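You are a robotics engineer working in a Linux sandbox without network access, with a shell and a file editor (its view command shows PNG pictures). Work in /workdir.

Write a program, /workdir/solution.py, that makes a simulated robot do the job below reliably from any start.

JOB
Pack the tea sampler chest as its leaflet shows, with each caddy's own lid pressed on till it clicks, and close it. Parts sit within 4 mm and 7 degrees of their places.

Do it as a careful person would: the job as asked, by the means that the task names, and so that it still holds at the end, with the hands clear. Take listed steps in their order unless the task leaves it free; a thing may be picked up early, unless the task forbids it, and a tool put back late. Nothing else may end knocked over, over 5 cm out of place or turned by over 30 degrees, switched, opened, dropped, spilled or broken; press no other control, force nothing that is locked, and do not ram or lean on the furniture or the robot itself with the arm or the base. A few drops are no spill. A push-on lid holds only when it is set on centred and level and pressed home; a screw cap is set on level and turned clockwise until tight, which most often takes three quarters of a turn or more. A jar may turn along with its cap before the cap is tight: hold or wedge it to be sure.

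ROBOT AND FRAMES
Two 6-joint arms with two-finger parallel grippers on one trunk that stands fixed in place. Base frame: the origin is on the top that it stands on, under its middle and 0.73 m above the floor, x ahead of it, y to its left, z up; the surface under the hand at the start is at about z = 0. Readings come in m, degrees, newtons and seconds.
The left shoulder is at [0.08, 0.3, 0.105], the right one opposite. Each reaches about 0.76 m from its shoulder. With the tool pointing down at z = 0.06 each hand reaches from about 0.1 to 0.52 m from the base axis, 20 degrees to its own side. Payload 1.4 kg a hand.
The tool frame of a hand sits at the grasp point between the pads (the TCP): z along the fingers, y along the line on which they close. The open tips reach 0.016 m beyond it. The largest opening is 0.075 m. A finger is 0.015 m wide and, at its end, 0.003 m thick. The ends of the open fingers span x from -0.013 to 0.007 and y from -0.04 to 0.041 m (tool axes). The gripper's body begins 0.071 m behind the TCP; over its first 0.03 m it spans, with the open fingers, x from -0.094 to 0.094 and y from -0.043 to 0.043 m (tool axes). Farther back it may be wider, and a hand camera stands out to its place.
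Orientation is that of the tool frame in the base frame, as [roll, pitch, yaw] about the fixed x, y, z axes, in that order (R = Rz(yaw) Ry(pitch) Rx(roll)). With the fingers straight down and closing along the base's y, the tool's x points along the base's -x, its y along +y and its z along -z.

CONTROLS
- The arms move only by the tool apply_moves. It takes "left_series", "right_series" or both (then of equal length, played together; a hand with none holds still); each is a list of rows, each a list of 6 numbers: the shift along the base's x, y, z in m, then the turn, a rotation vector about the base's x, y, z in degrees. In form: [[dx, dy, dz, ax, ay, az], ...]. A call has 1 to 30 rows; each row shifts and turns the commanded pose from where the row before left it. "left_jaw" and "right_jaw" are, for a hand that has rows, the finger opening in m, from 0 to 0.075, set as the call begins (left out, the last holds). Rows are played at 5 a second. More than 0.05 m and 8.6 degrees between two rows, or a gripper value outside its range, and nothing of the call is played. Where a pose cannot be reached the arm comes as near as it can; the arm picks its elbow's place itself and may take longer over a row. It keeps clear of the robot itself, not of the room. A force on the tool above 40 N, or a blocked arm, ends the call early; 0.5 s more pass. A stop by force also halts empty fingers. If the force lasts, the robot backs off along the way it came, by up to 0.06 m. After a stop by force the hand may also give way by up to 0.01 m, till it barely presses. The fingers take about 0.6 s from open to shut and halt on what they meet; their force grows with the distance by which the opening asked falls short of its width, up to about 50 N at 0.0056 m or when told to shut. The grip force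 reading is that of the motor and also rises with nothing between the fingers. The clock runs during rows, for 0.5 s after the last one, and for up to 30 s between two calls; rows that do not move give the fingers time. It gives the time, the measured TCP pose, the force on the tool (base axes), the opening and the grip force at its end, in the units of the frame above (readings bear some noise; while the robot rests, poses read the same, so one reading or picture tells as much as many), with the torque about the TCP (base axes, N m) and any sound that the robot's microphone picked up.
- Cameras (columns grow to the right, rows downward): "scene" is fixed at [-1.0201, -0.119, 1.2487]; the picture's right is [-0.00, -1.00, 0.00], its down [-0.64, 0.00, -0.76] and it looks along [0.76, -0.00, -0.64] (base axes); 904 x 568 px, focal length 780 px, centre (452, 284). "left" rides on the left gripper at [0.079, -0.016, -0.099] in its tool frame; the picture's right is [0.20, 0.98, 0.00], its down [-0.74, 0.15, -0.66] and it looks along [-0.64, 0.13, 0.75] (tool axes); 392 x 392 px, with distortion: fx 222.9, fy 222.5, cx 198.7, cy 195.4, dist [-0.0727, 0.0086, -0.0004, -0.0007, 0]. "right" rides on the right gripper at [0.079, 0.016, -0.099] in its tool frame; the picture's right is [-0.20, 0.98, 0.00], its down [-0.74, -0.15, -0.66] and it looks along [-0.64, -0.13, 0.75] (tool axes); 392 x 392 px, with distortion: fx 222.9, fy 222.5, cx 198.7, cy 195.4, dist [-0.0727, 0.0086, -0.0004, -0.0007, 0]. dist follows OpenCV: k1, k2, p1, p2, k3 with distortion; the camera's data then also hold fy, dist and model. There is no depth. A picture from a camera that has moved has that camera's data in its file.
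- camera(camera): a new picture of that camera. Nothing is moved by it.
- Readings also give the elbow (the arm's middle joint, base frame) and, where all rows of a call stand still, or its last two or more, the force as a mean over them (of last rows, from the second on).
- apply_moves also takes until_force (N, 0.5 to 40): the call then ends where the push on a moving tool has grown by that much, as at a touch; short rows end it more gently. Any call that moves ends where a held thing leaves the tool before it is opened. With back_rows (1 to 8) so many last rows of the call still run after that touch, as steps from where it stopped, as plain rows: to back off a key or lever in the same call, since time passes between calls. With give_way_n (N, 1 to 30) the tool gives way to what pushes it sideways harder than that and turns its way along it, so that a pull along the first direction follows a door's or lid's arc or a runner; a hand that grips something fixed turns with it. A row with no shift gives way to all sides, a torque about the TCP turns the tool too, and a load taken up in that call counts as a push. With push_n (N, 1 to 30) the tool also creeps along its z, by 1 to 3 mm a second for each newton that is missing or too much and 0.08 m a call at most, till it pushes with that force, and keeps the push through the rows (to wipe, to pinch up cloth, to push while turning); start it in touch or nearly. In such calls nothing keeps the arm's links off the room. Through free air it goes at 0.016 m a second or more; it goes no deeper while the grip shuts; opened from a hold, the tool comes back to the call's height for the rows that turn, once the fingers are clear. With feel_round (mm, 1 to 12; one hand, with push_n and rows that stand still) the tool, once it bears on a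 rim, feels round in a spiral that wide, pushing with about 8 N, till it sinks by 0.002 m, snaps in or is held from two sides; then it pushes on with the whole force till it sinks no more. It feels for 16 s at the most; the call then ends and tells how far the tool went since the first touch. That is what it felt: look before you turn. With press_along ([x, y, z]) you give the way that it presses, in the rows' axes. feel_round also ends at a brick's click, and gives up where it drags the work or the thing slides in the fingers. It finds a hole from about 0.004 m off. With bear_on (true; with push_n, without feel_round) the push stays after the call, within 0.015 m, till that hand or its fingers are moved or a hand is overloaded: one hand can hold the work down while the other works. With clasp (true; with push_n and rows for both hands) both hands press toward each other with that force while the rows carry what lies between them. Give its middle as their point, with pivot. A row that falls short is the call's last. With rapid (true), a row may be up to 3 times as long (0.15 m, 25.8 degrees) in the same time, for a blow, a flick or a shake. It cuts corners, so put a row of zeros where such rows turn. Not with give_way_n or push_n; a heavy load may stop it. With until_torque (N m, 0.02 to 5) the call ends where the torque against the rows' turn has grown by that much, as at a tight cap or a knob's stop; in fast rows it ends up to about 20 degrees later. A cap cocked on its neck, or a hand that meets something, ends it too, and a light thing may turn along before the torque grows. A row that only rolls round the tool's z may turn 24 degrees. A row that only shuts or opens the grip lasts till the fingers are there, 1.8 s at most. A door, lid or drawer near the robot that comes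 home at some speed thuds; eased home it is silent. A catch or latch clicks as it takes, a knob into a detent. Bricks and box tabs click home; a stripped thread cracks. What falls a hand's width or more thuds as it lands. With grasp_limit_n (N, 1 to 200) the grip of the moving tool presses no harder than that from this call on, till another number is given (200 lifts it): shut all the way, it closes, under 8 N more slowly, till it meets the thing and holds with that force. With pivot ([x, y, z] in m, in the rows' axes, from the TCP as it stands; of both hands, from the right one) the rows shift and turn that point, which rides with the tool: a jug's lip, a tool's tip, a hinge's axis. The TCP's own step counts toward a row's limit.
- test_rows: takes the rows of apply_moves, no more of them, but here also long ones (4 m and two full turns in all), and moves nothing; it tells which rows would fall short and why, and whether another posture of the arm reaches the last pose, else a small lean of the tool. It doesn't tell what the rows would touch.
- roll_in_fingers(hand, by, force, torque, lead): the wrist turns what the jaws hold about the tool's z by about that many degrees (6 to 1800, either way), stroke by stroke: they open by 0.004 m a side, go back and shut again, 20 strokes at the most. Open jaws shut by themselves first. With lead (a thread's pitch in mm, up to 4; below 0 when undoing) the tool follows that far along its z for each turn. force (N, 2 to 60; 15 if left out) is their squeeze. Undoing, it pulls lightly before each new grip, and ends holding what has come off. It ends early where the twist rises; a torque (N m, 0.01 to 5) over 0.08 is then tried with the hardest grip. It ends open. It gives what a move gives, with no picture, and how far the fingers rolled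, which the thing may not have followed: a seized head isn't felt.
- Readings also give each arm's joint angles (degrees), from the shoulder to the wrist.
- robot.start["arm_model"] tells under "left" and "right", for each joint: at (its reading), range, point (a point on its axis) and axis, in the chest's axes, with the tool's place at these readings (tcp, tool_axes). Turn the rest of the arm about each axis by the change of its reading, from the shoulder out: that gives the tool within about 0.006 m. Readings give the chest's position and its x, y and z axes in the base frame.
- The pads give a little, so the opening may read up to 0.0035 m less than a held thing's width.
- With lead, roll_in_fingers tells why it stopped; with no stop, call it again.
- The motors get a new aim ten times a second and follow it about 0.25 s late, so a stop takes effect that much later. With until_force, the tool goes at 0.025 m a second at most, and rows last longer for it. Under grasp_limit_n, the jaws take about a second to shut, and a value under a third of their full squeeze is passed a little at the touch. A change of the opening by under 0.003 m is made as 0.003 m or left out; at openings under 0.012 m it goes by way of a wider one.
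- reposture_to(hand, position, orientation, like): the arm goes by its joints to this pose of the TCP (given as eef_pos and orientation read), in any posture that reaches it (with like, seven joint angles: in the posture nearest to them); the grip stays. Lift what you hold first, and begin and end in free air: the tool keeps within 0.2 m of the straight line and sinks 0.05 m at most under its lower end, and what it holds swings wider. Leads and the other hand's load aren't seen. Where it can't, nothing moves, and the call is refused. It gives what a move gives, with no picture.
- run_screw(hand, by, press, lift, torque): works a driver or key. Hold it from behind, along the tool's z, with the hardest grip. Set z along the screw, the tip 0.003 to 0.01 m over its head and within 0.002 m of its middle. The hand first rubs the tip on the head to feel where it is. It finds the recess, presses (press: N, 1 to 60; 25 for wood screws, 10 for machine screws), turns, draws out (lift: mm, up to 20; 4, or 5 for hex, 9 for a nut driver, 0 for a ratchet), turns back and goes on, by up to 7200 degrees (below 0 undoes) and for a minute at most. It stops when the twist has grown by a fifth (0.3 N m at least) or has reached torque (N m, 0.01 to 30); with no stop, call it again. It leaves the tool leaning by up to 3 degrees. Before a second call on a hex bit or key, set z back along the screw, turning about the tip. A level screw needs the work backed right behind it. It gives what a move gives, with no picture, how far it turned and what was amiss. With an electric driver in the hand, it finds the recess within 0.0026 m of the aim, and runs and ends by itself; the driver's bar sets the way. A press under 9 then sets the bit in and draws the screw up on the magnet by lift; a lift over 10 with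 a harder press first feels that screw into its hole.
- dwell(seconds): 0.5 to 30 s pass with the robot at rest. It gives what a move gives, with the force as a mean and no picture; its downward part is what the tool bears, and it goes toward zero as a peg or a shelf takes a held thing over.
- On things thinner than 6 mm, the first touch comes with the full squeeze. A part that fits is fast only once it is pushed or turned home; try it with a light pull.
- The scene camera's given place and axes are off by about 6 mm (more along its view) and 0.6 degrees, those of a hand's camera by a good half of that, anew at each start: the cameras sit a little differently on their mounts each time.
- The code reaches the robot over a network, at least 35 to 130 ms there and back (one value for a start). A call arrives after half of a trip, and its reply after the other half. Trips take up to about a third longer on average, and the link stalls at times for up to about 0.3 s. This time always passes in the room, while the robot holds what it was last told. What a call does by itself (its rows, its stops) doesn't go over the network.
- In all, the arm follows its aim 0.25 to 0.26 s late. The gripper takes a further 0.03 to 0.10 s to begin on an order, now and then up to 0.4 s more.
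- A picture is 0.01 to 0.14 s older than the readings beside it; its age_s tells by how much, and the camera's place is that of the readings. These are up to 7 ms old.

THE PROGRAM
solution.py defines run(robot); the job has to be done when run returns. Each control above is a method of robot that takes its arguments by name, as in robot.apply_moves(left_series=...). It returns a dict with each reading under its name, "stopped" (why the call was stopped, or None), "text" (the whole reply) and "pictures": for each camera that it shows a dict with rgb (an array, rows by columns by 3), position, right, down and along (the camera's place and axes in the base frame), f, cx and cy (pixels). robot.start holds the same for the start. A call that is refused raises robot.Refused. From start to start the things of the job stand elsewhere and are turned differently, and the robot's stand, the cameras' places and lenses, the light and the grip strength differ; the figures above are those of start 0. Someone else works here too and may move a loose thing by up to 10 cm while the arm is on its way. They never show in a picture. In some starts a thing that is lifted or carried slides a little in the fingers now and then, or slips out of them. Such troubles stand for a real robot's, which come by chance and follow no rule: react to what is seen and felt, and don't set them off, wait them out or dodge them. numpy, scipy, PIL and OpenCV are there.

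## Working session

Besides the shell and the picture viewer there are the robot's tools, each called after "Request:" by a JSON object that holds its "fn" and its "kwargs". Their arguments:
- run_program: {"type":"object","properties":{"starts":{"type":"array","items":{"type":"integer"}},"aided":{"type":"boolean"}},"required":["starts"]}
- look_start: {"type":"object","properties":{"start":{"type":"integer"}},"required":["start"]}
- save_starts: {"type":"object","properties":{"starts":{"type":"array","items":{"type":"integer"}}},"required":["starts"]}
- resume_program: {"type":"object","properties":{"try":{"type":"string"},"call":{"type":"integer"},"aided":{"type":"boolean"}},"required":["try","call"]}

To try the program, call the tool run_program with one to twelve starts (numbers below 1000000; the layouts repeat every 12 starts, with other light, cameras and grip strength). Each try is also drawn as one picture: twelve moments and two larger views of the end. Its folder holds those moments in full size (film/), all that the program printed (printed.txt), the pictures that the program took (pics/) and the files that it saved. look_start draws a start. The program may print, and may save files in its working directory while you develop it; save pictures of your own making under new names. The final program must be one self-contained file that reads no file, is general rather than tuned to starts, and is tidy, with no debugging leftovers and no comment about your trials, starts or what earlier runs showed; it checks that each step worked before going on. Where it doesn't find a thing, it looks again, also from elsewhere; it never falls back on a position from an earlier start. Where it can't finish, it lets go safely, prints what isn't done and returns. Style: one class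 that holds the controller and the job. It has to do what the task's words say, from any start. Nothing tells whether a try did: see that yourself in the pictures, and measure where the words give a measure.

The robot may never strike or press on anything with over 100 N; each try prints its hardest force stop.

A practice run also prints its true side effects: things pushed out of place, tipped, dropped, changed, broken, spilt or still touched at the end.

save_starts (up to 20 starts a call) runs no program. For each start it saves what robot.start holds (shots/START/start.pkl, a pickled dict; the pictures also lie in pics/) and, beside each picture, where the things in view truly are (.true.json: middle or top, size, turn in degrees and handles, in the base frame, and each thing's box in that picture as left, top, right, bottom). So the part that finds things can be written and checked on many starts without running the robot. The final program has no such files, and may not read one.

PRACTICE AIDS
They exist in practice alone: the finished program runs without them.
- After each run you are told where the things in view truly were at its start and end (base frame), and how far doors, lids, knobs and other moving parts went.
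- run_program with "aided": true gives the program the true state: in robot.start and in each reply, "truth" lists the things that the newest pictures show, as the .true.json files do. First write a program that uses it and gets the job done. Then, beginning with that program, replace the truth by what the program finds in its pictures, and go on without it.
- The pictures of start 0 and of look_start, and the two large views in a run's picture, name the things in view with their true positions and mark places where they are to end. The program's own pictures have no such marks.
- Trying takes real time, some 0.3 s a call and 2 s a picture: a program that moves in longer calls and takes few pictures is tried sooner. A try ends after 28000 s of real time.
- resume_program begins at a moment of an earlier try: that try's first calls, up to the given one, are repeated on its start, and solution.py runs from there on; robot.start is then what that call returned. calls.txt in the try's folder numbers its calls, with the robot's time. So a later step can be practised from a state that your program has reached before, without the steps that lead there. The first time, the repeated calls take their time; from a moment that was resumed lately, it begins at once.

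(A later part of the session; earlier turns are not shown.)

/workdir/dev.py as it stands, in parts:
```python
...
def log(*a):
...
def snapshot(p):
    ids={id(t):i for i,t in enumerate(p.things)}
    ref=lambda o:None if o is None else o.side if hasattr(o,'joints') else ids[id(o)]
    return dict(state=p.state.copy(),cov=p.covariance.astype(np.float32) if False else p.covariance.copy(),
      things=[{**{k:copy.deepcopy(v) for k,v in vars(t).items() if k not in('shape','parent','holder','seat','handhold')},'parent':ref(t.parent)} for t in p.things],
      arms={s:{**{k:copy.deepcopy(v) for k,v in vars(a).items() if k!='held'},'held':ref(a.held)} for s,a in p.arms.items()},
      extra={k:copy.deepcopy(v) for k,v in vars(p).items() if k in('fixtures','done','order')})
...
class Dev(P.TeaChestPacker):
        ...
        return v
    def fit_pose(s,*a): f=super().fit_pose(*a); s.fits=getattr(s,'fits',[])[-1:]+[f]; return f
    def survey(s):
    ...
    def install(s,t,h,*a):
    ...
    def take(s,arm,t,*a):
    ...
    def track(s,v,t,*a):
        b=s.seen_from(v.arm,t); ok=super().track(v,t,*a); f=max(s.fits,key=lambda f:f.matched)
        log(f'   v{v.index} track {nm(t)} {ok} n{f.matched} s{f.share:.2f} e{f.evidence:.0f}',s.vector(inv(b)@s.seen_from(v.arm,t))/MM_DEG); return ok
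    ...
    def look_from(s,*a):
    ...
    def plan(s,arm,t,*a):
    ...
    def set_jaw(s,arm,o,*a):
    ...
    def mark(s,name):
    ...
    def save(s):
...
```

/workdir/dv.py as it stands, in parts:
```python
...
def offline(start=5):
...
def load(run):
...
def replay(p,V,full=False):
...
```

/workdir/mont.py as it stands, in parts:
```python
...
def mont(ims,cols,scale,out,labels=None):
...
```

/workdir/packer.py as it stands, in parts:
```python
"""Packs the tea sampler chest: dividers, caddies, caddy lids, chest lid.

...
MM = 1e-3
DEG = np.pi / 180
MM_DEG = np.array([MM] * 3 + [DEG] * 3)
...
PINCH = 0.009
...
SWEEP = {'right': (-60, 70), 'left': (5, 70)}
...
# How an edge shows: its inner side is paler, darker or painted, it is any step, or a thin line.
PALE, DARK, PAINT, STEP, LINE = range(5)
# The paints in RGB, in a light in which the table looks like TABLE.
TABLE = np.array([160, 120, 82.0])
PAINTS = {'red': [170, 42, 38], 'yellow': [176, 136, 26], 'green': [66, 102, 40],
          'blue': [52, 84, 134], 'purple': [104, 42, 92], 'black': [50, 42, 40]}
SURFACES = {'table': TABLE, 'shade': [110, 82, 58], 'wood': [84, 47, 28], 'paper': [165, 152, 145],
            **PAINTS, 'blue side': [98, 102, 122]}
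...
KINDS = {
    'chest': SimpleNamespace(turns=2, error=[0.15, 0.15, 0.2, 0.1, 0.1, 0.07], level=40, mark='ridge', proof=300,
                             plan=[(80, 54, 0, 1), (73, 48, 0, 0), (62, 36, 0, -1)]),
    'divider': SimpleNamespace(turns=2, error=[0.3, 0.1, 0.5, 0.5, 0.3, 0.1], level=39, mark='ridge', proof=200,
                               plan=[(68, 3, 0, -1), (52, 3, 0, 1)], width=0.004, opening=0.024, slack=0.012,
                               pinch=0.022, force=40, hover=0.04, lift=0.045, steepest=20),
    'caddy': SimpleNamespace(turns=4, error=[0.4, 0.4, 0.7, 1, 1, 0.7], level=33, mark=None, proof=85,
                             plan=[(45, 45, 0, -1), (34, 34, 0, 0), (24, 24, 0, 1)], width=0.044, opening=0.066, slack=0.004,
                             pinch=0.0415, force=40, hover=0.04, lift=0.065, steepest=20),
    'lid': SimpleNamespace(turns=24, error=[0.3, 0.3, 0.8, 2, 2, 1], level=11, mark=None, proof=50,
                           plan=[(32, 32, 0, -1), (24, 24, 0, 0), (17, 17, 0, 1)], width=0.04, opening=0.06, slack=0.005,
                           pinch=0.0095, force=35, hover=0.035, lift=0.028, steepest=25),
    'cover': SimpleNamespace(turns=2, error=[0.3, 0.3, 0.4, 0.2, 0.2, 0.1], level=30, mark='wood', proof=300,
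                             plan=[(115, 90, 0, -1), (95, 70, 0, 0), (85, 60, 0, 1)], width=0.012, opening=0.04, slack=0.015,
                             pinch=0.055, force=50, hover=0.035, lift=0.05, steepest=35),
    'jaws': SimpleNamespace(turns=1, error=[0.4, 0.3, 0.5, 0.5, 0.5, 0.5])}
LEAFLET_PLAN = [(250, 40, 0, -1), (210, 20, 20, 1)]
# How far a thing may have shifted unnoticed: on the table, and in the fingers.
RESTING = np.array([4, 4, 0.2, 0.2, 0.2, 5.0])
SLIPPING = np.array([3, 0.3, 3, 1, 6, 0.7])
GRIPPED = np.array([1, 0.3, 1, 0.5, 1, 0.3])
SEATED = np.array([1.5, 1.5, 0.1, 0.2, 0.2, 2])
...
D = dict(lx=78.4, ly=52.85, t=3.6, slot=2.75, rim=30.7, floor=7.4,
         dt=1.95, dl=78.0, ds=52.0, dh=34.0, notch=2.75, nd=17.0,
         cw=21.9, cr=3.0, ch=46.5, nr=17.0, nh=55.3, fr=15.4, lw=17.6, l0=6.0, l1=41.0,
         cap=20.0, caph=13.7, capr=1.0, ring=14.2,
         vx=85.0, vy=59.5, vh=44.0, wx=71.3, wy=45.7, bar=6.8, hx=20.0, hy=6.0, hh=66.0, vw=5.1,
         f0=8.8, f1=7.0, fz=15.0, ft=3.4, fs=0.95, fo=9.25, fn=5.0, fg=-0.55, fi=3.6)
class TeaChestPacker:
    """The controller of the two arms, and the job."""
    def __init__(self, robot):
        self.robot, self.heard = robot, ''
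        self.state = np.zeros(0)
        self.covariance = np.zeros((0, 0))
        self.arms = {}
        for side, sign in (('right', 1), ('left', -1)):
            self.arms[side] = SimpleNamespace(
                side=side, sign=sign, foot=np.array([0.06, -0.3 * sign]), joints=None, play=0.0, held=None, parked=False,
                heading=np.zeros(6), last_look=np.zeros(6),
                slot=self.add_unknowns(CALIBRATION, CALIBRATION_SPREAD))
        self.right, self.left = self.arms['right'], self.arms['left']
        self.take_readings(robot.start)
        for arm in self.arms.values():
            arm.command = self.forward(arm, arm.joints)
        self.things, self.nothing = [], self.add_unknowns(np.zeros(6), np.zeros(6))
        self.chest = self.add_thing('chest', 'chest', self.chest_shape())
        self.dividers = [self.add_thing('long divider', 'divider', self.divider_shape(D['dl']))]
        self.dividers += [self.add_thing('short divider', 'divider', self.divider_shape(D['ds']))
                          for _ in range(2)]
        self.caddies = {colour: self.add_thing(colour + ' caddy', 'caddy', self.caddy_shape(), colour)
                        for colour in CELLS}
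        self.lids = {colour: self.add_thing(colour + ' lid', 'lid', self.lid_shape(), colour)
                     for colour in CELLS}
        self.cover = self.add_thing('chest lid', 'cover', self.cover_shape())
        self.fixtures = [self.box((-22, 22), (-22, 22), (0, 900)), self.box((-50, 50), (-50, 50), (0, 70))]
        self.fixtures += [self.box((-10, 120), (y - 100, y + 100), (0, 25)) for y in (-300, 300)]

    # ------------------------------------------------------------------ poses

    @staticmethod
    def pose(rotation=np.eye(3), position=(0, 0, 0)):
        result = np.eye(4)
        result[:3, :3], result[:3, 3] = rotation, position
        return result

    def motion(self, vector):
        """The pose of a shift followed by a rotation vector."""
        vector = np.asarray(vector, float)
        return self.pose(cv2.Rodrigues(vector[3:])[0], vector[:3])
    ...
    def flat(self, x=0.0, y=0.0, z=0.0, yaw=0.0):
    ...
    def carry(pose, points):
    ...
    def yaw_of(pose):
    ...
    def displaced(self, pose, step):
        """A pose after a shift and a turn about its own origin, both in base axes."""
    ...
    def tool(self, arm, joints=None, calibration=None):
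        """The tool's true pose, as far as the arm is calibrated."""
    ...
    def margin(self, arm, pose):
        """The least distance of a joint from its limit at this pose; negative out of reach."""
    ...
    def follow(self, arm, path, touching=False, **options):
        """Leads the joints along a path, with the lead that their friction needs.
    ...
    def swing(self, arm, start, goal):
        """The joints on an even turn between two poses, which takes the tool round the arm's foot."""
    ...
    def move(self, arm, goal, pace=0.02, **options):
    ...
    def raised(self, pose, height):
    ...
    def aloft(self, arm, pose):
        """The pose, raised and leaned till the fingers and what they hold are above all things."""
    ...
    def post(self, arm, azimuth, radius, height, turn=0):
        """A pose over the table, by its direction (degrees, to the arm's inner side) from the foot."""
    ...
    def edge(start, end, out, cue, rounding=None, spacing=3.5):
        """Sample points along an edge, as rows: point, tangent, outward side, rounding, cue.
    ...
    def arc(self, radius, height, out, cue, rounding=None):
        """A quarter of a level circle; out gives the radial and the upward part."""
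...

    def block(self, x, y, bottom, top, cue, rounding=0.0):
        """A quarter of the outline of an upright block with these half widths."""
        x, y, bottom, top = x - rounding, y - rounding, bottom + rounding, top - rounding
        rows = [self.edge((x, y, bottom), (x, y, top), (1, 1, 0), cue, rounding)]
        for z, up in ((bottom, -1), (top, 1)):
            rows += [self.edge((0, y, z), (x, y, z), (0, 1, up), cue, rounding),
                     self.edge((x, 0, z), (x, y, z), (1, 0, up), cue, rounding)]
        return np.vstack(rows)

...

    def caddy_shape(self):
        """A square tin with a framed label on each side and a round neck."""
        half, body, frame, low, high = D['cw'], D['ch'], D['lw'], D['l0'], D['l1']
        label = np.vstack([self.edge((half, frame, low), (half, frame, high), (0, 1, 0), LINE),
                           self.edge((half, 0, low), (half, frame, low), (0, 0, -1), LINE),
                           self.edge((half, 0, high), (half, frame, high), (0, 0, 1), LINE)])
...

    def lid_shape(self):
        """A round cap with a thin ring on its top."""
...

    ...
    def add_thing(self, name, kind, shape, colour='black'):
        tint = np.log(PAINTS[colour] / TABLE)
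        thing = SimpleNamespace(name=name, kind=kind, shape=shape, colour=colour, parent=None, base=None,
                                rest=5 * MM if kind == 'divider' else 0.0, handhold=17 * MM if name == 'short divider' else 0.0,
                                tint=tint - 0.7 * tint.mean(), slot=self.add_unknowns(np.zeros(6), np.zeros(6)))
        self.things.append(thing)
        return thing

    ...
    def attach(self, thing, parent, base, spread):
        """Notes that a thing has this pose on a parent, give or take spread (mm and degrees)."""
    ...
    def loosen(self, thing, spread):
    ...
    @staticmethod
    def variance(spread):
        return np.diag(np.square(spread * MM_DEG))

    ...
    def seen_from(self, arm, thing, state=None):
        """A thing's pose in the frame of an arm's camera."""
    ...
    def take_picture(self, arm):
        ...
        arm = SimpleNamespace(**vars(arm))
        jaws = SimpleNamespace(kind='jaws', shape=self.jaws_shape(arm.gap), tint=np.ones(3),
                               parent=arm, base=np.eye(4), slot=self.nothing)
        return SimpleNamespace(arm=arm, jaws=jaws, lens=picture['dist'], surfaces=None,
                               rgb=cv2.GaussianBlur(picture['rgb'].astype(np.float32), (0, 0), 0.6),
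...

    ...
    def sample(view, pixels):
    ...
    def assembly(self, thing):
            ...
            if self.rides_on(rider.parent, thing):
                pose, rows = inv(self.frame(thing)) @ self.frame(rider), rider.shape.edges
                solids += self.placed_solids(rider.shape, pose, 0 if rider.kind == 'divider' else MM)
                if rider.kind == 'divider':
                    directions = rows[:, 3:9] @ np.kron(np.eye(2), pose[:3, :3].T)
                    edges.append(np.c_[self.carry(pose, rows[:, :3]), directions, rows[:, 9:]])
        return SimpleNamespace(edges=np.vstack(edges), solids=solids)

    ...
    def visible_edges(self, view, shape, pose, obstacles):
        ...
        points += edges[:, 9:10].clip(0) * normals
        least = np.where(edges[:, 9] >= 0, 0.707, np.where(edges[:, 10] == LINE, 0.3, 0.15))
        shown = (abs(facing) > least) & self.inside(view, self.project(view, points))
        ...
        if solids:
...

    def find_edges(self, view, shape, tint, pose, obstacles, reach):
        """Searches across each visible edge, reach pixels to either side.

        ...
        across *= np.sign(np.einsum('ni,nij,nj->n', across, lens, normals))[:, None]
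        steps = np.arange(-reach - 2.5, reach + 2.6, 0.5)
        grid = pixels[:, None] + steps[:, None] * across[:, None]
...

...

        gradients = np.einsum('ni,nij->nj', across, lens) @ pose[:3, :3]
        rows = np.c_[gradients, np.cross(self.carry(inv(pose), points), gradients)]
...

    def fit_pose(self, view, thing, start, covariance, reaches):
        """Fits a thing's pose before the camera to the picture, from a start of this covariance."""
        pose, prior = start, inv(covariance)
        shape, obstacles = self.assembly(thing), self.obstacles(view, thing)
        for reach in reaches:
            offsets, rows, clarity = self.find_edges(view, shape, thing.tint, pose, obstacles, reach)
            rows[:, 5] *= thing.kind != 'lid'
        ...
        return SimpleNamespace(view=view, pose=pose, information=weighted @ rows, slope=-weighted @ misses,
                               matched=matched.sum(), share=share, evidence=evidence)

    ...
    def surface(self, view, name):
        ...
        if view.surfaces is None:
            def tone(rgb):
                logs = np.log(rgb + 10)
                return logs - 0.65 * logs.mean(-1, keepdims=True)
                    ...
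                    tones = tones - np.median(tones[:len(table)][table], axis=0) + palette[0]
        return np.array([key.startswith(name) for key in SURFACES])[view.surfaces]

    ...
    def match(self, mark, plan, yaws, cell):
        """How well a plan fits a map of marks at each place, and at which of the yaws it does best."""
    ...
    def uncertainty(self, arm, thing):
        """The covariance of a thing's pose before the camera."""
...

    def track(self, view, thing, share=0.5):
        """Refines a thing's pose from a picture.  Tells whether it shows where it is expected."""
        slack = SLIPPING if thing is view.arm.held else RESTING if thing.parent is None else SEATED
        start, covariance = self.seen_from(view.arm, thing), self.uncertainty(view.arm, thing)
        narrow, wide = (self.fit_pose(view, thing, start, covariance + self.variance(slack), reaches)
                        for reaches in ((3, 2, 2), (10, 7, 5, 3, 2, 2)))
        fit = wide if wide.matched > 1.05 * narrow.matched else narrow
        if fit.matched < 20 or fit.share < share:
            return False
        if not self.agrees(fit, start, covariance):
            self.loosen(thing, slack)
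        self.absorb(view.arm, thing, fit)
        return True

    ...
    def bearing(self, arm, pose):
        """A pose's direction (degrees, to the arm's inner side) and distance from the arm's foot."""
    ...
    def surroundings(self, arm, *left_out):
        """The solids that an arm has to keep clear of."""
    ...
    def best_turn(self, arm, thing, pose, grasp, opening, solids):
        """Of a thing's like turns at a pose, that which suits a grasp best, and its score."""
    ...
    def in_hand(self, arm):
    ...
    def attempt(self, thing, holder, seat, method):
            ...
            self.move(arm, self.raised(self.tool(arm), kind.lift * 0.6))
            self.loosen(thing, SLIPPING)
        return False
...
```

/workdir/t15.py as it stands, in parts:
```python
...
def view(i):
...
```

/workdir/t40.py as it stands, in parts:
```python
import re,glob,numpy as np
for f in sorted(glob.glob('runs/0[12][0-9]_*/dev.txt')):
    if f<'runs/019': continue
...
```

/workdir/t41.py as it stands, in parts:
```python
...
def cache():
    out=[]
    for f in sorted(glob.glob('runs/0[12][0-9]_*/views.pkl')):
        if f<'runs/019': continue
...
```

View /workdir/v/a.png

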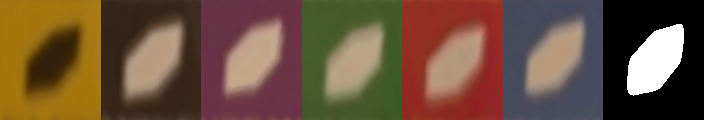

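```bash
cd /workdir && python - <<'E'
s=open('packer.py').read()
def rep(a,b,n=1):
    global s
    assert s.count(a)==n,(a,s.count(a))
    s=s.replace(a,b)
i=s.index("        steps = np.arange(-reach - 2.5"); j=s.index("        gradients = np.einsum('ni,nij->nj'")
s=s[:i]+'''        steps = np.arange(-reach - 4, reach + 4.1, 0.5)
        grid = pixels[:, None] + steps[:, None] * across[:, None]
        profile = sum(self.sample(view, grid + side * along[:, None]) for side in (-1.3, 0, 1.3)) / 3
        tones, steps = self.tone(profile) - view.cast, steps[8:-8]

        def at(shift, series=profile):
            return series[:, int(7 + 2 * shift):][:, :len(steps) + 2]

        fall, ridge = at(-0.5) - at(0.5), (at(0) - (at(-2) + at(2)) / 2) / 2
        change = np.where(cues[:, None, None] >= PALE_LINE, ridge, fall)
        strength = norm(change, axis=2) / 3**0.5
        change /= at(0) + 10
        paler = change.sum(2) / (3**0.5 * norm(change, axis=2) + 1e-9)
        foreign = norm(tones - self.tone(np.array(PAINTS[colour])), axis=2)
        painted = ((np.minimum(at(1.5, foreign), at(3.5, foreign)) - at(-1.5, foreign))
                   / (norm(at(1.5, tones) - at(-1.5, tones), axis=2) + 1e-9))
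        agreement = np.choose(cues[:, None], [paler, -paler, painted + 0.2, 1, paler, -paler, 1])
        clarity = strength * (1.5 * agreement - 0.3).clip(0, 1)
        before, middle, after = strength[:, :-2], strength[:, 1:-1], strength[:, 2:]
        clarity = clarity[:, 1:-1] * (middle >= before) * (middle >= after)
        best = np.arange(len(points)), np.argmax(clarity * np.exp(-0.5 * (steps / reach)**2), 1)
        offsets = steps[best[1]] + 0.25 * (before - after)[best] / np.minimum((before - 2 * middle + after)[best], -1e-6)
        offsets -= 0.22 * np.sign(fall[:, 1:-1].sum(2)[best]) * (cues < PALE_LINE)

'''+s[j:]
rep("PALE, DARK, PAINT, STEP, LINE = range(5)","PALE, DARK, PAINT, STEP, PALE_LINE, DARK_LINE, LINE = range(7)")
rep("np.where(edges[:, 10] == LINE, 0.3, 0.15)","np.where(edges[:, 10] >= PALE_LINE, 0.3, 0.15)")
rep("def find_edges(self, view, shape, tint,","def find_edges(self, view, shape, colour,")
rep("shape, thing.tint, pose","shape, thing.colour, pose")
rep("        tint = np.log(PAINTS[colour] / TABLE)\n","")
rep("tint=tint - 0.7 * tint.mean(), ","")
rep("tint=np.ones(3),","colour='black',")
rep("'caddy', self.caddy_shape(), colour)","'caddy', self.caddy_shape(colour == 'yellow'), colour)")
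i=s.index("    def caddy_shape(self):"); j=s.index("    def lid_shape")
s=s[:i]+'''    def caddy_shape(self, dark_print):
        """A square tin with a round neck; each side shows a leaf in a frame."""
        half, body, frame, low, high = D['cw'], D['ch'], D['lw'], D['l0'], D['l1']
        line, patch = (DARK_LINE, DARK) if dark_print else (PALE_LINE, PALE)
        edges = [self.block(half, half, 0, body, PAINT, D['cr']), self.arc(D['fr'], D['nh'], (1, 0), DARK)]
        boxes = [(0, half, 0, frame + 1, low - 1, high + 1), (0, frame + 1, 0, half, low - 1, high + 1),
                 (0, half - 1.5, 0, half - 1.5, 1.5, body - 1)]
        shape = self.shape(edges, boxes, [(D['nr'], body - 1, D['nh'])])
        label = np.vstack([self.outline(half, [(-frame, low), (frame, low), (frame, high), (-frame, high)], line, 3.5),
                           self.outline(half, LEAF, patch, 1.7)])
        for quarter in range(4):
            shape.edges = np.vstack([shape.edges, self.moved_edges(label, self.flat(yaw=quarter * np.pi / 2))])
        return shape

'''+s[j:]
rep('''    def block(self, x, y''','''    def outline(self, x, corners, cue, spacing):
        """The edges of a figure that is drawn anticlockwise, by y and z, on an upright face."""
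        corners = np.c_[np.full(len(corners), x), corners]
        return np.vstack([self.edge(start, end, np.cross(end - start, [1, 0, 0]), cue, spacing=spacing)
                          for start, end in zip(corners, np.roll(corners, -1, 0))])

    def moved_edges(self, edges, pose):
        directions = edges[:, 3:9] @ np.kron(np.eye(2), pose[:3, :3].T)
        return np.c_[self.carry(pose, edges[:, :3]), directions, edges[:, 9:]]

    def block(self, x, y''')
rep('''                pose, rows = inv(self.frame(thing)) @ self.frame(rider), rider.shape.edges
''','''                pose = inv(self.frame(thing)) @ self.frame(rider)
''')
rep('''                    directions = rows[:, 3:9] @ np.kron(np.eye(2), pose[:3, :3].T)
                    edges.append(np.c_[self.carry(pose, rows[:, :3]), directions, rows[:, 9:]])
''','''                    edges.append(self.moved_edges(rider.shape.edges, pose))
''')
rep("l0=6.0","l0=4.8")
rep("LEAFLET_PLAN =","LEAF = [(5.6, 35.3), (0.2, 33.4), (-5, 27.2), (-5.2, 19.1), (0.2, 21), (5.4, 27.2)]\nLEAFLET_PLAN =")
i=s.index("        return SimpleNamespace(arm=arm, jaws=jaws"); j=s.index("    @staticmethod\n    def project")
s=s[:i]+'''        rgb = cv2.GaussianBlur(picture['rgb'].astype(np.float32), (0, 0), 0.6)
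        tones, cast = self.tone(rgb[:len(rgb) * 2 // 3:4, ::4]), np.zeros(3)
        for _ in range(2):
            table = self.nearest_surface(tones - cast) < 2
            if table.mean() > 0.1:
                cast = np.median(tones[table], axis=0) - self.tone(TABLE)
        return SimpleNamespace(arm=arm, jaws=jaws, rgb=rgb, cast=cast, surfaces=None, lens=picture['dist'],
                               focal=np.array([picture['f'], picture['fy']]),
                               centre=np.array([picture['cx'], picture['cy']]) - 0.5)

    @staticmethod
    def tone(rgb):
        """Colours on a scale on which light and shade count little."""
        logs = np.log(rgb + 10)
        return logs - 0.65 * logs.mean(-1, keepdims=True)

    def nearest_surface(self, tones):
        return norm(tones[..., None, :] - self.tone(np.array(list(SURFACES.values()))), axis=-1).argmin(-1)

'''+s[j:]
i=s.index("            def tone(rgb):\n                logs"); j=s.index("        return np.array([key.startswith")
s=s[:i]+"            view.surfaces = self.nearest_surface(self.tone(view.rgb) - view.cast)\n"+s[j:]
# multi-start tracking with a physical slide prior
rep('''    def fit_pose(self, view, thing, start, covariance, reaches):
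        """Fits a thing's pose before the camera to the picture, from a start of this covariance."""
        pose, prior = start, inv(covariance)''','''    def fit_pose(self, view, thing, start, covariance, reaches, guess=np.zeros(6)):
        """Fits a thing's pose before the camera to the picture, from a start of this covariance."""
        pose, prior = start @ self.motion(guess), inv(covariance)''')
rep("matched=matched.sum(), share=share, evidence=evidence)","matched=matched.sum(), share=share, evidence=evidence,\n                               surprise=(drift + step) @ prior @ (drift + step))")
i=s.index("        slack = SLIPPING if thing is view.arm.held"); j=s.index("        if fit.matched < 20 or")
s=s[:i]+'''        start, covariance = self.seen_from(view.arm, thing), self.uncertainty(view.arm, thing)
        slack = self.slack(thing)
        trials = [((3, 2, 2), np.zeros(6)), ((10, 7, 5, 3, 2, 2), np.zeros(6))]
        if thing is view.arm.held:
            down = np.r_[-self.frame(thing)[2, :3], 0, 0, 0]
            trials += [((4, 3, 2, 2), slide * MM * down) for slide in (3, 6, 9)]
        fits = [self.fit_pose(view, thing, start, covariance + slack, *trial) for trial in trials]
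        fit = max(fits, key=lambda fit: fit.evidence - 6 * fit.surprise)
'''+s[j:]
rep("            self.loosen(thing, slack)\n        self.absorb","            self.covariance[thing.slot, thing.slot] += slack\n        self.absorb")
rep('''    def track(self''','''    def slack(self, thing):
        """The covariance of how a thing may have shifted unnoticed: on the table, in its seat, in the fingers."""
        pose = self.frame(thing)
        if thing.parent is None:
            return self.variance(RESTING, self.pose(pose[:3, :3].T))
        if hasattr(thing.parent, 'joints'):
            return self.variance(KINDS[thing.kind].slip, inv(pose) @ self.tool(thing.parent) @ self.flat(z=PINCH))
        return self.variance(SEATED)

    def track(self''')
rep('''    def variance(spread):
        return np.diag(np.square(spread * MM_DEG))''','''    def variance(spread, frame=np.eye(4)):
        """The covariance of shifts and turns (mm, degrees) that are made in a frame."""
        axes = frame[:3, :3]
        effects = np.block([[axes, np.cross(frame[:3, 3], axes, axis=0)], [0 * axes, axes]]) * spread * MM_DEG
        return effects @ effects.T''')
rep("pinch=0.022, force=40,","slip=[1.5, 0.3, 4, 1, 6, 0.7], pinch=0.022, force=40,")
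rep("pinch=0.0415, force=40,","slip=[0.7, 0.3, 4, 0.7, 2.5, 0.7], pinch=0.0415, force=40,")
rep("pinch=0.0095, force=35,","slip=[0.7, 0.3, 2, 1, 4, 0.7], pinch=0.0095, force=35,")
rep("pinch=0.055, force=50,","slip=[1.5, 0.3, 4, 1, 6, 0.7], pinch=0.055, force=50,")
rep("'jaws': SimpleNamespace(turns=1, ","'jaws': SimpleNamespace(turns=1, slip=np.zeros(6), ")
rep("            self.loosen(thing, SLIPPING)","            self.covariance[thing.slot, thing.slot] += self.slack(thing)")
rep("SLIPPING = np.array([3, 0.3, 3, 1, 6, 0.7])\n","")
open('packer.py','w').write(s)
s=open('dev.py').read()
rep("s.fits=getattr(s,'fits',[])[-1:]+[f]; return f","s.fits=getattr(s,'fits',[])[-9:]+[f]; return f")
rep("ok=super().track(v,t,*a); f=max(s.fits,key=lambda f:f.matched)","s.fits=[]; ok=super().track(v,t,*a); f=max(s.fits,key=lambda f:f.evidence-6*f.surprise)")
rep("not in('shape','parent'","not in('tint','shape','parent'")
open('dev.py','w').write(s)
E
python t41.py caddy | grep -v 'start39 4[4-9]\|start39 5'
```

```text
start28 45 blue c T before [ 0.7 -0.5 -4.5] after [ 0.2 -0.6 -2.1] d [ 1.1 -2.1 -1.4]
start29 47 red ca T before [-0.8  1.2 -3.8] after [-1.7  1.1 -0.1] d [ 2.5 -3.5 -3.3]
start29 48 red ca T before [-5.8  1.1  1.2] after [-2.4  0.9  0.3] d [-4.6  0.8  2.5]
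start29 49 red ca T before [-3.8  2.2  2.1] after [ 0.6  2.  -0.7] d [-5.5  2.8  2.3]
start29 50 red ca T before [-3.   1.9  3.1] after [ 0.3  1.5 -0.4] d [-5.5  3.6  4.6]
start32 36 yellow T before [-3.2 -0.1  2.8] after [-0.8 -0.1  0.4] d [-3.9  2.4  3.1]
start36 60 purple T before [-2.6 -0.3 -0.1] after [-0.2 -0.3 -1.2] d [-3.4  1.1  2.2]
start35 46 yellow T before [-1.9  0.7  1.1] after [-0.   0.6 -0.2] d [-2.9  1.4  2.2]
start35 55 purple T before [ 0.3  0.2 -4.3] after [-0.3  0.1 -1.9] d [ 1.2 -2.1 -1.4]
start42 35 black  T before [ 0.1  0.6 -3.6] after [-0.4  0.5 -1.7] d [ 0.9 -1.6 -0.9]
start42 41 yellow T before [-2.7 -0.6  1.2] after [-0.2 -0.7 -0.5] d [-4.1  1.8  3.4]
start42 50 red ca T before [ 0.6  1.1 -7.6] after [-0.5  1.  -1.1] d [ 2.5 -6.4 -2.9]
start42 51 red ca T before [ 0.1  0.3 -5.8] after [-1.   0.2 -0.7] d [ 2.6 -4.9 -3.1]
start42 52 red ca T before [ 4.1  0.5 -3.2] after [ 0.1  0.7 -0.8] d [ 5.3 -2.4 -2.6]
start42 58 purple T before [-1.9  1.5 -0.1] after [-0.1  1.3 -0.9] d [-2.7  0.9  1.8]
190 fails 0 rms [0.7 0.6 0.7]
```

```bash
cd /workdir && sed -i 's/slip=\[0.7, 0.3, 4, 0.7, 2.5, 0.7\]/slip=[0.7, 0.3, 4, 0.7, 3.5, 0.7]/' packer.py && cat > t44.py <<'E'
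# redo all logged tracks
from dv import *
import sys,glob,re
p=offline(0); S={}
for f in sorted(glob.glob(sys.argv[1])):
    V=pickle.load(open(f+'/views.pkl','rb')); cur=None
    for l in open(f+'/dev.txt'):
        m=re.match(r'\s+v(\d+) track (.*) (True|False) n(\d+) s(\S+) e(\S+)',l)
        if not m or m[2]=='jaws' or 'divider' in m[2]: continue
        i=int(m[1])
        if i!=cur: v=replay(p,V[i],True); cur=i
        t=[t for t in p.things if t.name==m[2]][0]
        if t.base is None: continue
        fits=[]; orig=P.TeaChestPacker.fit_pose
        p.fit_pose=lambda *a:(fits.append(orig(p,*a)),fits[-1])[1]
        ok=p.track(v,t); F=max(fits,key=lambda f:f.evidence-6*f.surprise)
        where='held' if hasattr(t.parent,'joints') else 'table' if t.parent is None else 'seated'
        S.setdefault((t.kind,where,t.colour if t.kind in('caddy','lid') else ''),[]).append((m[3]=='True',ok,float(m[5]),F.share,float(m[6]),F.evidence))
for k in sorted(S):
    a=np.array(S[k],float); print(*k,len(a),'fails %d->%d'%tuple(len(a)-a[:,:2].sum(0)),'share %.2f->%.2f ev %.0f->%.0f'%tuple(np.median(a[:,2:],0)))
E
python t44.py 'runs/021_start3[3-8]' & python t41.py lid | tail -22; wait
```

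```text
start27 68 yellow T before [-2.1 -0.5  0.3] after [-2.2 -0.4  0.4] d [ 0.1 -0.1 -0.1]
start29 69 red li T before [-2.2  0.   0.3] after [-2.8  0.1  0.4] d [ 0.7  0.  -0.7]
start29 70 red li T before [-2.4 -0.9 -0.2] after [-2.6 -0.8 -0.1] d [ 0.2 -0.  -0.4]
start33 72 red li T before [-2.4  0.1  0.1] after [-2.5  0.1  0.1] d [ 0.1 -0.1 -0.1]
start33 83 blue l T before [-1.8 -0.5  3.1] after [-2.6 -0.4  1.7] d [ 0.9  1.2 -0.1]
start34 68 red li T before [-2.7  0.4  0.3] after [-2.7  0.5  0.4] d [-0.1 -0.  -0. ]
start35 105 purple T before [-2.1  0.2 -2.6] after [-2.   0.2 -0.5] d [-0.1 -2.  -0.3]
start42 75 yellow T before [-5.9 -0.4 -0.6] after [-2.5 -0.3  0.2] d [-3.3 -0.8 -0.1]
start42 79 green  T before [-2.3 -0.6  1.7] after [-2.4 -0.6  1.7] d [ 0.1  0.  -0.1]
124 fails 0 rms [1.3 0.6 0.7]
caddy held black 10 fails 0->0 share 0.86->0.77 ev 515->572
caddy held blue 10 fails 0->0 share 0.67->0.84 ev 304->642
caddy held green 13 fails 0->0 share 0.79->0.82 ev 424->609
caddy held purple 10 fails 0->0 share 0.66->0.84 ev 251->638
caddy held red 13 fails 0->0 share 0.70->0.85 ev 338->642
caddy held yellow 10 fails 0->0 share 0.69->0.82 ev 266->532
caddy seated black 37 fails 18->12 share 0.59->0.54 ev 43->74
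caddy seated blue 15 fails 4->2 share 0.67->0.69 ev 99->139
caddy seated green 15 fails 5->1 share 0.61->0.69 ev 58->111
caddy seated purple 15 fails 4->5 share 0.54->0.63 ev 68->102
caddy seated red 15 fails 5->4 share 0.60->0.69 ev 85->104
caddy seated yellow 15 fails 6->4 share 0.57->0.70 ev 60->101
caddy table black 13 fails 0->0 share 0.90->0.81 ev 535->576
caddy table blue 13 fails 0->0 share 0.81->0.82 ev 435->497
caddy table green 22 fails 1->3 share 0.91->0.83 ev 520->566
caddy table purple 10 fails 0->0 share 0.80->0.80 ev 361->539
caddy table red 22 fails 2->2 share 0.85->0.81 ev 410->526
caddy table yellow 13 fails 0->0 share 0.78->0.83 ev 365->521
chest table  261 fails 9->9 share 0.81->0.81 ev 1326->1328
cover held  10 fails 1->1 share 0.80->0.80 ev 1314->1328
cover seated  4 fails 0->0 share 0.81->0.82 ev 1019->1024
cover table  16 fails 2->2 share 0.62->0.63 ev 689->689
lid held black 32 fails 4->16 share 0.59->0.50 ev 56->-26
lid held blue 10 fails 0->0 share 0.74->0.87 ev 204->279
lid held green 10 fails 0->0 share 0.74->0.88 ev 202->274
lid held purple 10 fails 0->0 share 0.71->0.85 ev 126->224
lid held red 10 fails 0->0 share 0.76->0.88 ev 212->293
lid held yellow 10 fails 0->0 share 0.73->0.90 ev 209->317
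lid seated black 8 fails 4->5 share 0.67->0.52 ev 14->10
lid seated blue 8 fails 5->3 share 0.70->0.88 ev 44->81
lid seated green 8 fails 7->5 share 0.45->0.47 ev -44->-37
lid seated purple 8 fails 1->0 share 0.70->0.73 ev 50->82
lid seated red 8 fails 2->1 share 0.56->0.88 ev 21->132
lid seated yellow 8 fails 1->0 share 0.55->0.82 ev 34->227
lid table black 10 fails 0->0 share 0.82->0.70 ev 228->112
lid table blue 10 fails 0->0 share 0.78->0.84 ev 238->282
lid table green 13 fails 1->1 share 0.79->0.90 ev 296->314
lid table purple 10 fails 0->0 share 0.86->0.88 ev 284->299
lid table red 10 fails 0->0 share 0.85->0.91 ev 329->342
lid table yellow 10 fails 0->0 share 0.79->0.95 ev 248->351
```

```bash
cd /workdir && python - <<'E'
s=open('packer.py').read()
def rep(a,b,n=1):
    global s
    assert s.count(a)==n,(a,s.count(a))
    s=s.replace(a,b)
rep("        agreement = np.choose(cues[:, None], [paler, -paler, painted + 0.2, 1, paler, -paler, 1])",
    "        painted = -paler if colour == 'black' else painted + 0.2\n        agreement = np.choose(cues[:, None], [paler, -paler, painted, 1, paler, -paler, 1])")
open('packer.py','w').write(s)
E
cat > t45.py <<'E'
# lid relative to its caddy: estimate minus truth at the line-up view, in the hand's axes
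from dv import *
import sys,glob,re
p=offline(0); R={}
for f in sorted(glob.glob(sys.argv[1])):
    V=pickle.load(open(f+'/views.pkl','rb')); txt=open(f+'/dev.txt').read(); out=[]
    for i,e in enumerate(V):
        h=e['snap']['arms']['right']['held']
        if h is None or p.things[h].kind!='lid' or 'line_up' not in e['by']: continue
        v=replay(p,e,True); t=p.things[h]; c=p.caddies[t.colour]; T={x['name']:x for x in e['truth']}
        if t.colour+' caddy lid' not in T or 'small '+c.name not in T: continue
        oks=[p.track(v,x) for x in (t,p.chest,c)]
        est=p.carry(p.frame(t),[0,0,.0068])-p.carry(p.frame(c),[0,0,.0277]); tr=np.subtract(T[t.colour+' caddy lid']['centre'],T['small '+c.name]['centre'])
        d=(est-tr)@p.tool(p.right)[:3,:3]*1e3; R.setdefault(t.colour,[]).append(d); out.append('%s%s(%.1f %.1f)'%(t.colour[:3],''.join('' if o else k for o,k in zip(oks,'LHC')),*d[:2]))
    print(f[-7:],' '.join(out))
for c in R: print(c,np.mean(R[c],0),np.std(R[c],0))
E
python t45.py 'runs/02[01]_*'
```

```text
start28 red(-1.7 -0.8) yel(-0.7 -1.4) gre(0.5 0.2) blu(0.1 1.9) pur(-0.5 0.9)
start29 redC(-2.5 -0.2) yel(0.9 1.1) gre(0.3 0.9) blu(-0.6 1.1) pur(-0.0 -1.3) pur(-0.7 -0.9) pur(-0.7 -2.4) pur(-0.8 -1.6)
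start30 
start31 redC(0.4 -0.8) yelC(-0.3 2.0) greC(0.9 0.5) blu(-0.4 0.6) pur(-1.2 -0.4) purC(1.1 0.4)
start32 
start36 
start33 red(-0.6 1.9) yel(0.7 0.2) gre(0.6 1.7) blu(-0.2 -0.0) pur(-0.2 0.4)
start34 redC(-0.8 -0.7) yelC(0.5 1.6) gre(-2.0 -0.9) blu(-0.2 0.5) purC(-1.2 -0.8)
start35 red(-0.5 -0.1) yel(-1.5 -0.8) greC(-1.0 -0.4) bluC(-1.1 -0.8) purC(-0.5 -1.2)
start37 redC(-1.5 -1.3) yelC(-1.3 0.6) gre(1.3 -2.2) blu(0.2 -1.1) purC(-1.1 -0.5)
start38 red(-0.1 0.8) yel(-0.9 0.6) gre(0.7 1.0) blu(0.2 0.7) pur(-0.4 0.6)
start39 
start42 red(0.5 -1.2) yel(-0.4 1.2) greC(-0.4 0.8) blu(0.4 1.6) pur(-1.0 -0.1)
start44 
red [-0.7 -0.3  0. ] [0.9 1.  0.6]
yellow [-0.3  0.6  0.6] [0.8 1.  0.6]
green [0.1 0.2 0.6] [1.  1.1 0.6]
blue [-0.2  0.5 -0.5] [0.4 0.9 0.6]
purple [-0.6 -0.5 -0.1] [0.6 0.9 0.4]
```

```bash
cd /workdir && python - <<'E'
from dv import *
ims=[];labs=[]
for run,idx in (('021_start44',(41,42,43)),('020_start30',(31,32,33))):
    V=load(run)
    for i in idx:
        ims.append(V[i]['pic']['rgb'][:300,:,::-1].copy()); labs.append(f'{run[-2:]}:{i}')
    print([x for x in V[idx[0]]['truth'] if x['name'] in('small yellow caddy','small black caddy')])
V=load('012_start14'); print(len(V),[ (v['n'],v['by'][-2:]) for v in V[-4:]])
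mont(ims,3,1,'v/a.png',labs)
E
```

```text
[{'name': 'small yellow caddy', 'centre': [0.328, -0.173, 0.06], 'size': [0.044, 0.044, 0.055], 'yaw': -58.0, 'tilt': 58, 'foot_top_z': [0.019, 0.1]}, {'name': 'small black caddy', 'centre': [0.164, -0.029, 0.028], 'size': [0.044, 0.044, 0.055], 'yaw': -48.0, 'tilt': 0, 'foot_top_z': [0.0, 0.055]}]
[{'name': 'small yellow caddy', 'centre': [0.295, -0.054, 0.028], 'size': [0.044, 0.044, 0.055], 'yaw': -37.0, 'tilt': 0, 'foot_top_z': [0.0, 0.055]}, {'name': 'small black caddy', 'centre': [0.204, -0.003, 0.028], 'size': [0.044, 0.044, 0.055], 'yaw': -70.0, 'tilt': 0, 'foot_top_z': [0.0, 0.055]}]
31 [(82, ['install', 'bring']), (84, ['install', 'bring']), (86, ['slot_in', 'recheck']), (94, ['install', 'seated'])]
```

View /workdir/v/a.png

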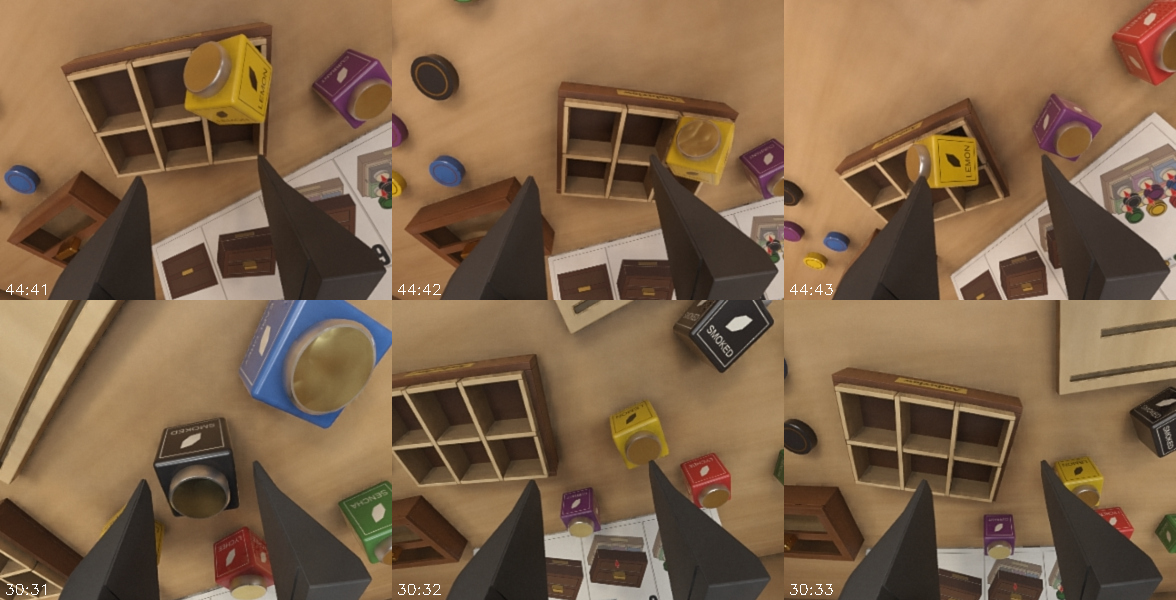

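```bash
cd /workdir && cat > exp1.py <<'E'
from dev import *
def drop(p,t,holder,seat,rng,roll=0,share=None,rows=None):
    arm=p.right; kind=KINDS[t.kind]; target=p.frame(holder)@seat
    if not p.plan(arm,t,p.frame(t),target,kind.steepest): return
    try:
        if not p.take(arm,t,target,kind.steepest): return
        if share is not None:
            grasp=inv(p.in_hand(arm)); seat=seat@p.best_turn(arm,t,target,grasp,kind.width,p.surroundings(arm,t))[0]
            a,b=p.aloft(arm,p.tool(arm)),p.aloft(arm,p.raised(p.frame(holder)@seat@grasp,kind.lift))
            p.move(arm,a); path=p.swing(arm,a,b); k=max(2,int(len(path)*share)); p.follow(arm,path[:k-1])
            if roll:
                g=p.raised(p.tool(arm),.03); az=p.bearing(arm,g)[0]*DEG
                cands=[p.displaced(g,np.r_[0,0,0,s*roll*DEG*np.array([np.cos(az),np.sin(az),0])]) for s in(1,-1)]
                p.move(arm,max(cands,key=lambda c:p.margin(arm,c)))
            pose=p.frame(t); arm.held=None
            p.follow(arm,([] if roll else path[k-1:k+1]) or [arm.joints]*3,right_jaw=.075)
        else:
            p.move(arm,p.raised(p.tool(arm),-rng.uniform(0,.025))); pose=p.frame(t); arm.held=None; p.set_jaw(arm,.05)
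        p.attach(t,None,p.flat(*pose[:2,3],0,p.yaw_of(pose)),RESTING); p.mark('lost '+t.name)
    except LookupError: pass
    p.set_jaw(arm,.07); az,r=p.bearing(arm,p.frame(t)); n=len(p.views)
    for aside,back,turn in((0,.02,0),(-15,.05,30),(15,.05,-30)):
        p.look_from(arm,p.post(arm,np.clip(az+aside,*SWEEP['right']),np.clip(r-back,.16,.34),.14,turn))
    c=[x for v in p.views[n:] for x in v['truth'] if x['name'].replace('small ','').replace('caddy lid','lid')==t.name]
    x=min(c,key=lambda x:-abs(x['tilt'])) if c else None
    print('v',n,t.name,'roll',roll,'share',share and round(share,1),x and (x['centre'],x['tilt']))
    p.views[n]['drop']=p.things.index(t) if False else [i for i,o in enumerate(p.things) if o is t][0]
    t.base=None
def run(robot):
    p=Dev(robot)
    try:
        p.survey(); rng=np.random.default_rng(int(abs(robot.start['right_eef_pos'][0])*1e4)); steps=list(p.steps())
        k=rng.integers(3)
        for i,(t,h,s,m) in enumerate(steps[:3]):
            if i<k: p.install(t,h,s,m)
            else: drop(p,t,h,s,rng,share=None if rng.random()<.4 else rng.uniform(.2,1))
        for t,h,s,m in steps[3:6]: drop(p,t,h,s,rng,roll=rng.choice([0,35,60]),share=rng.uniform(.2,1))
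        for i in rng.permutation(6)[:4]:
            t=steps[9+i][0]; drop(p,t,p.chest,p.flat(z=.052),rng,roll=rng.choice([0,75,75]),share=rng.uniform(.1,.6))
    finally: p.save()
E
cat > solution.py <<'E'
import sys; sys.path.insert(0,'/workdir')
from exp1 import run
E
python -c "import exp1"
```

```text
(no output)
```

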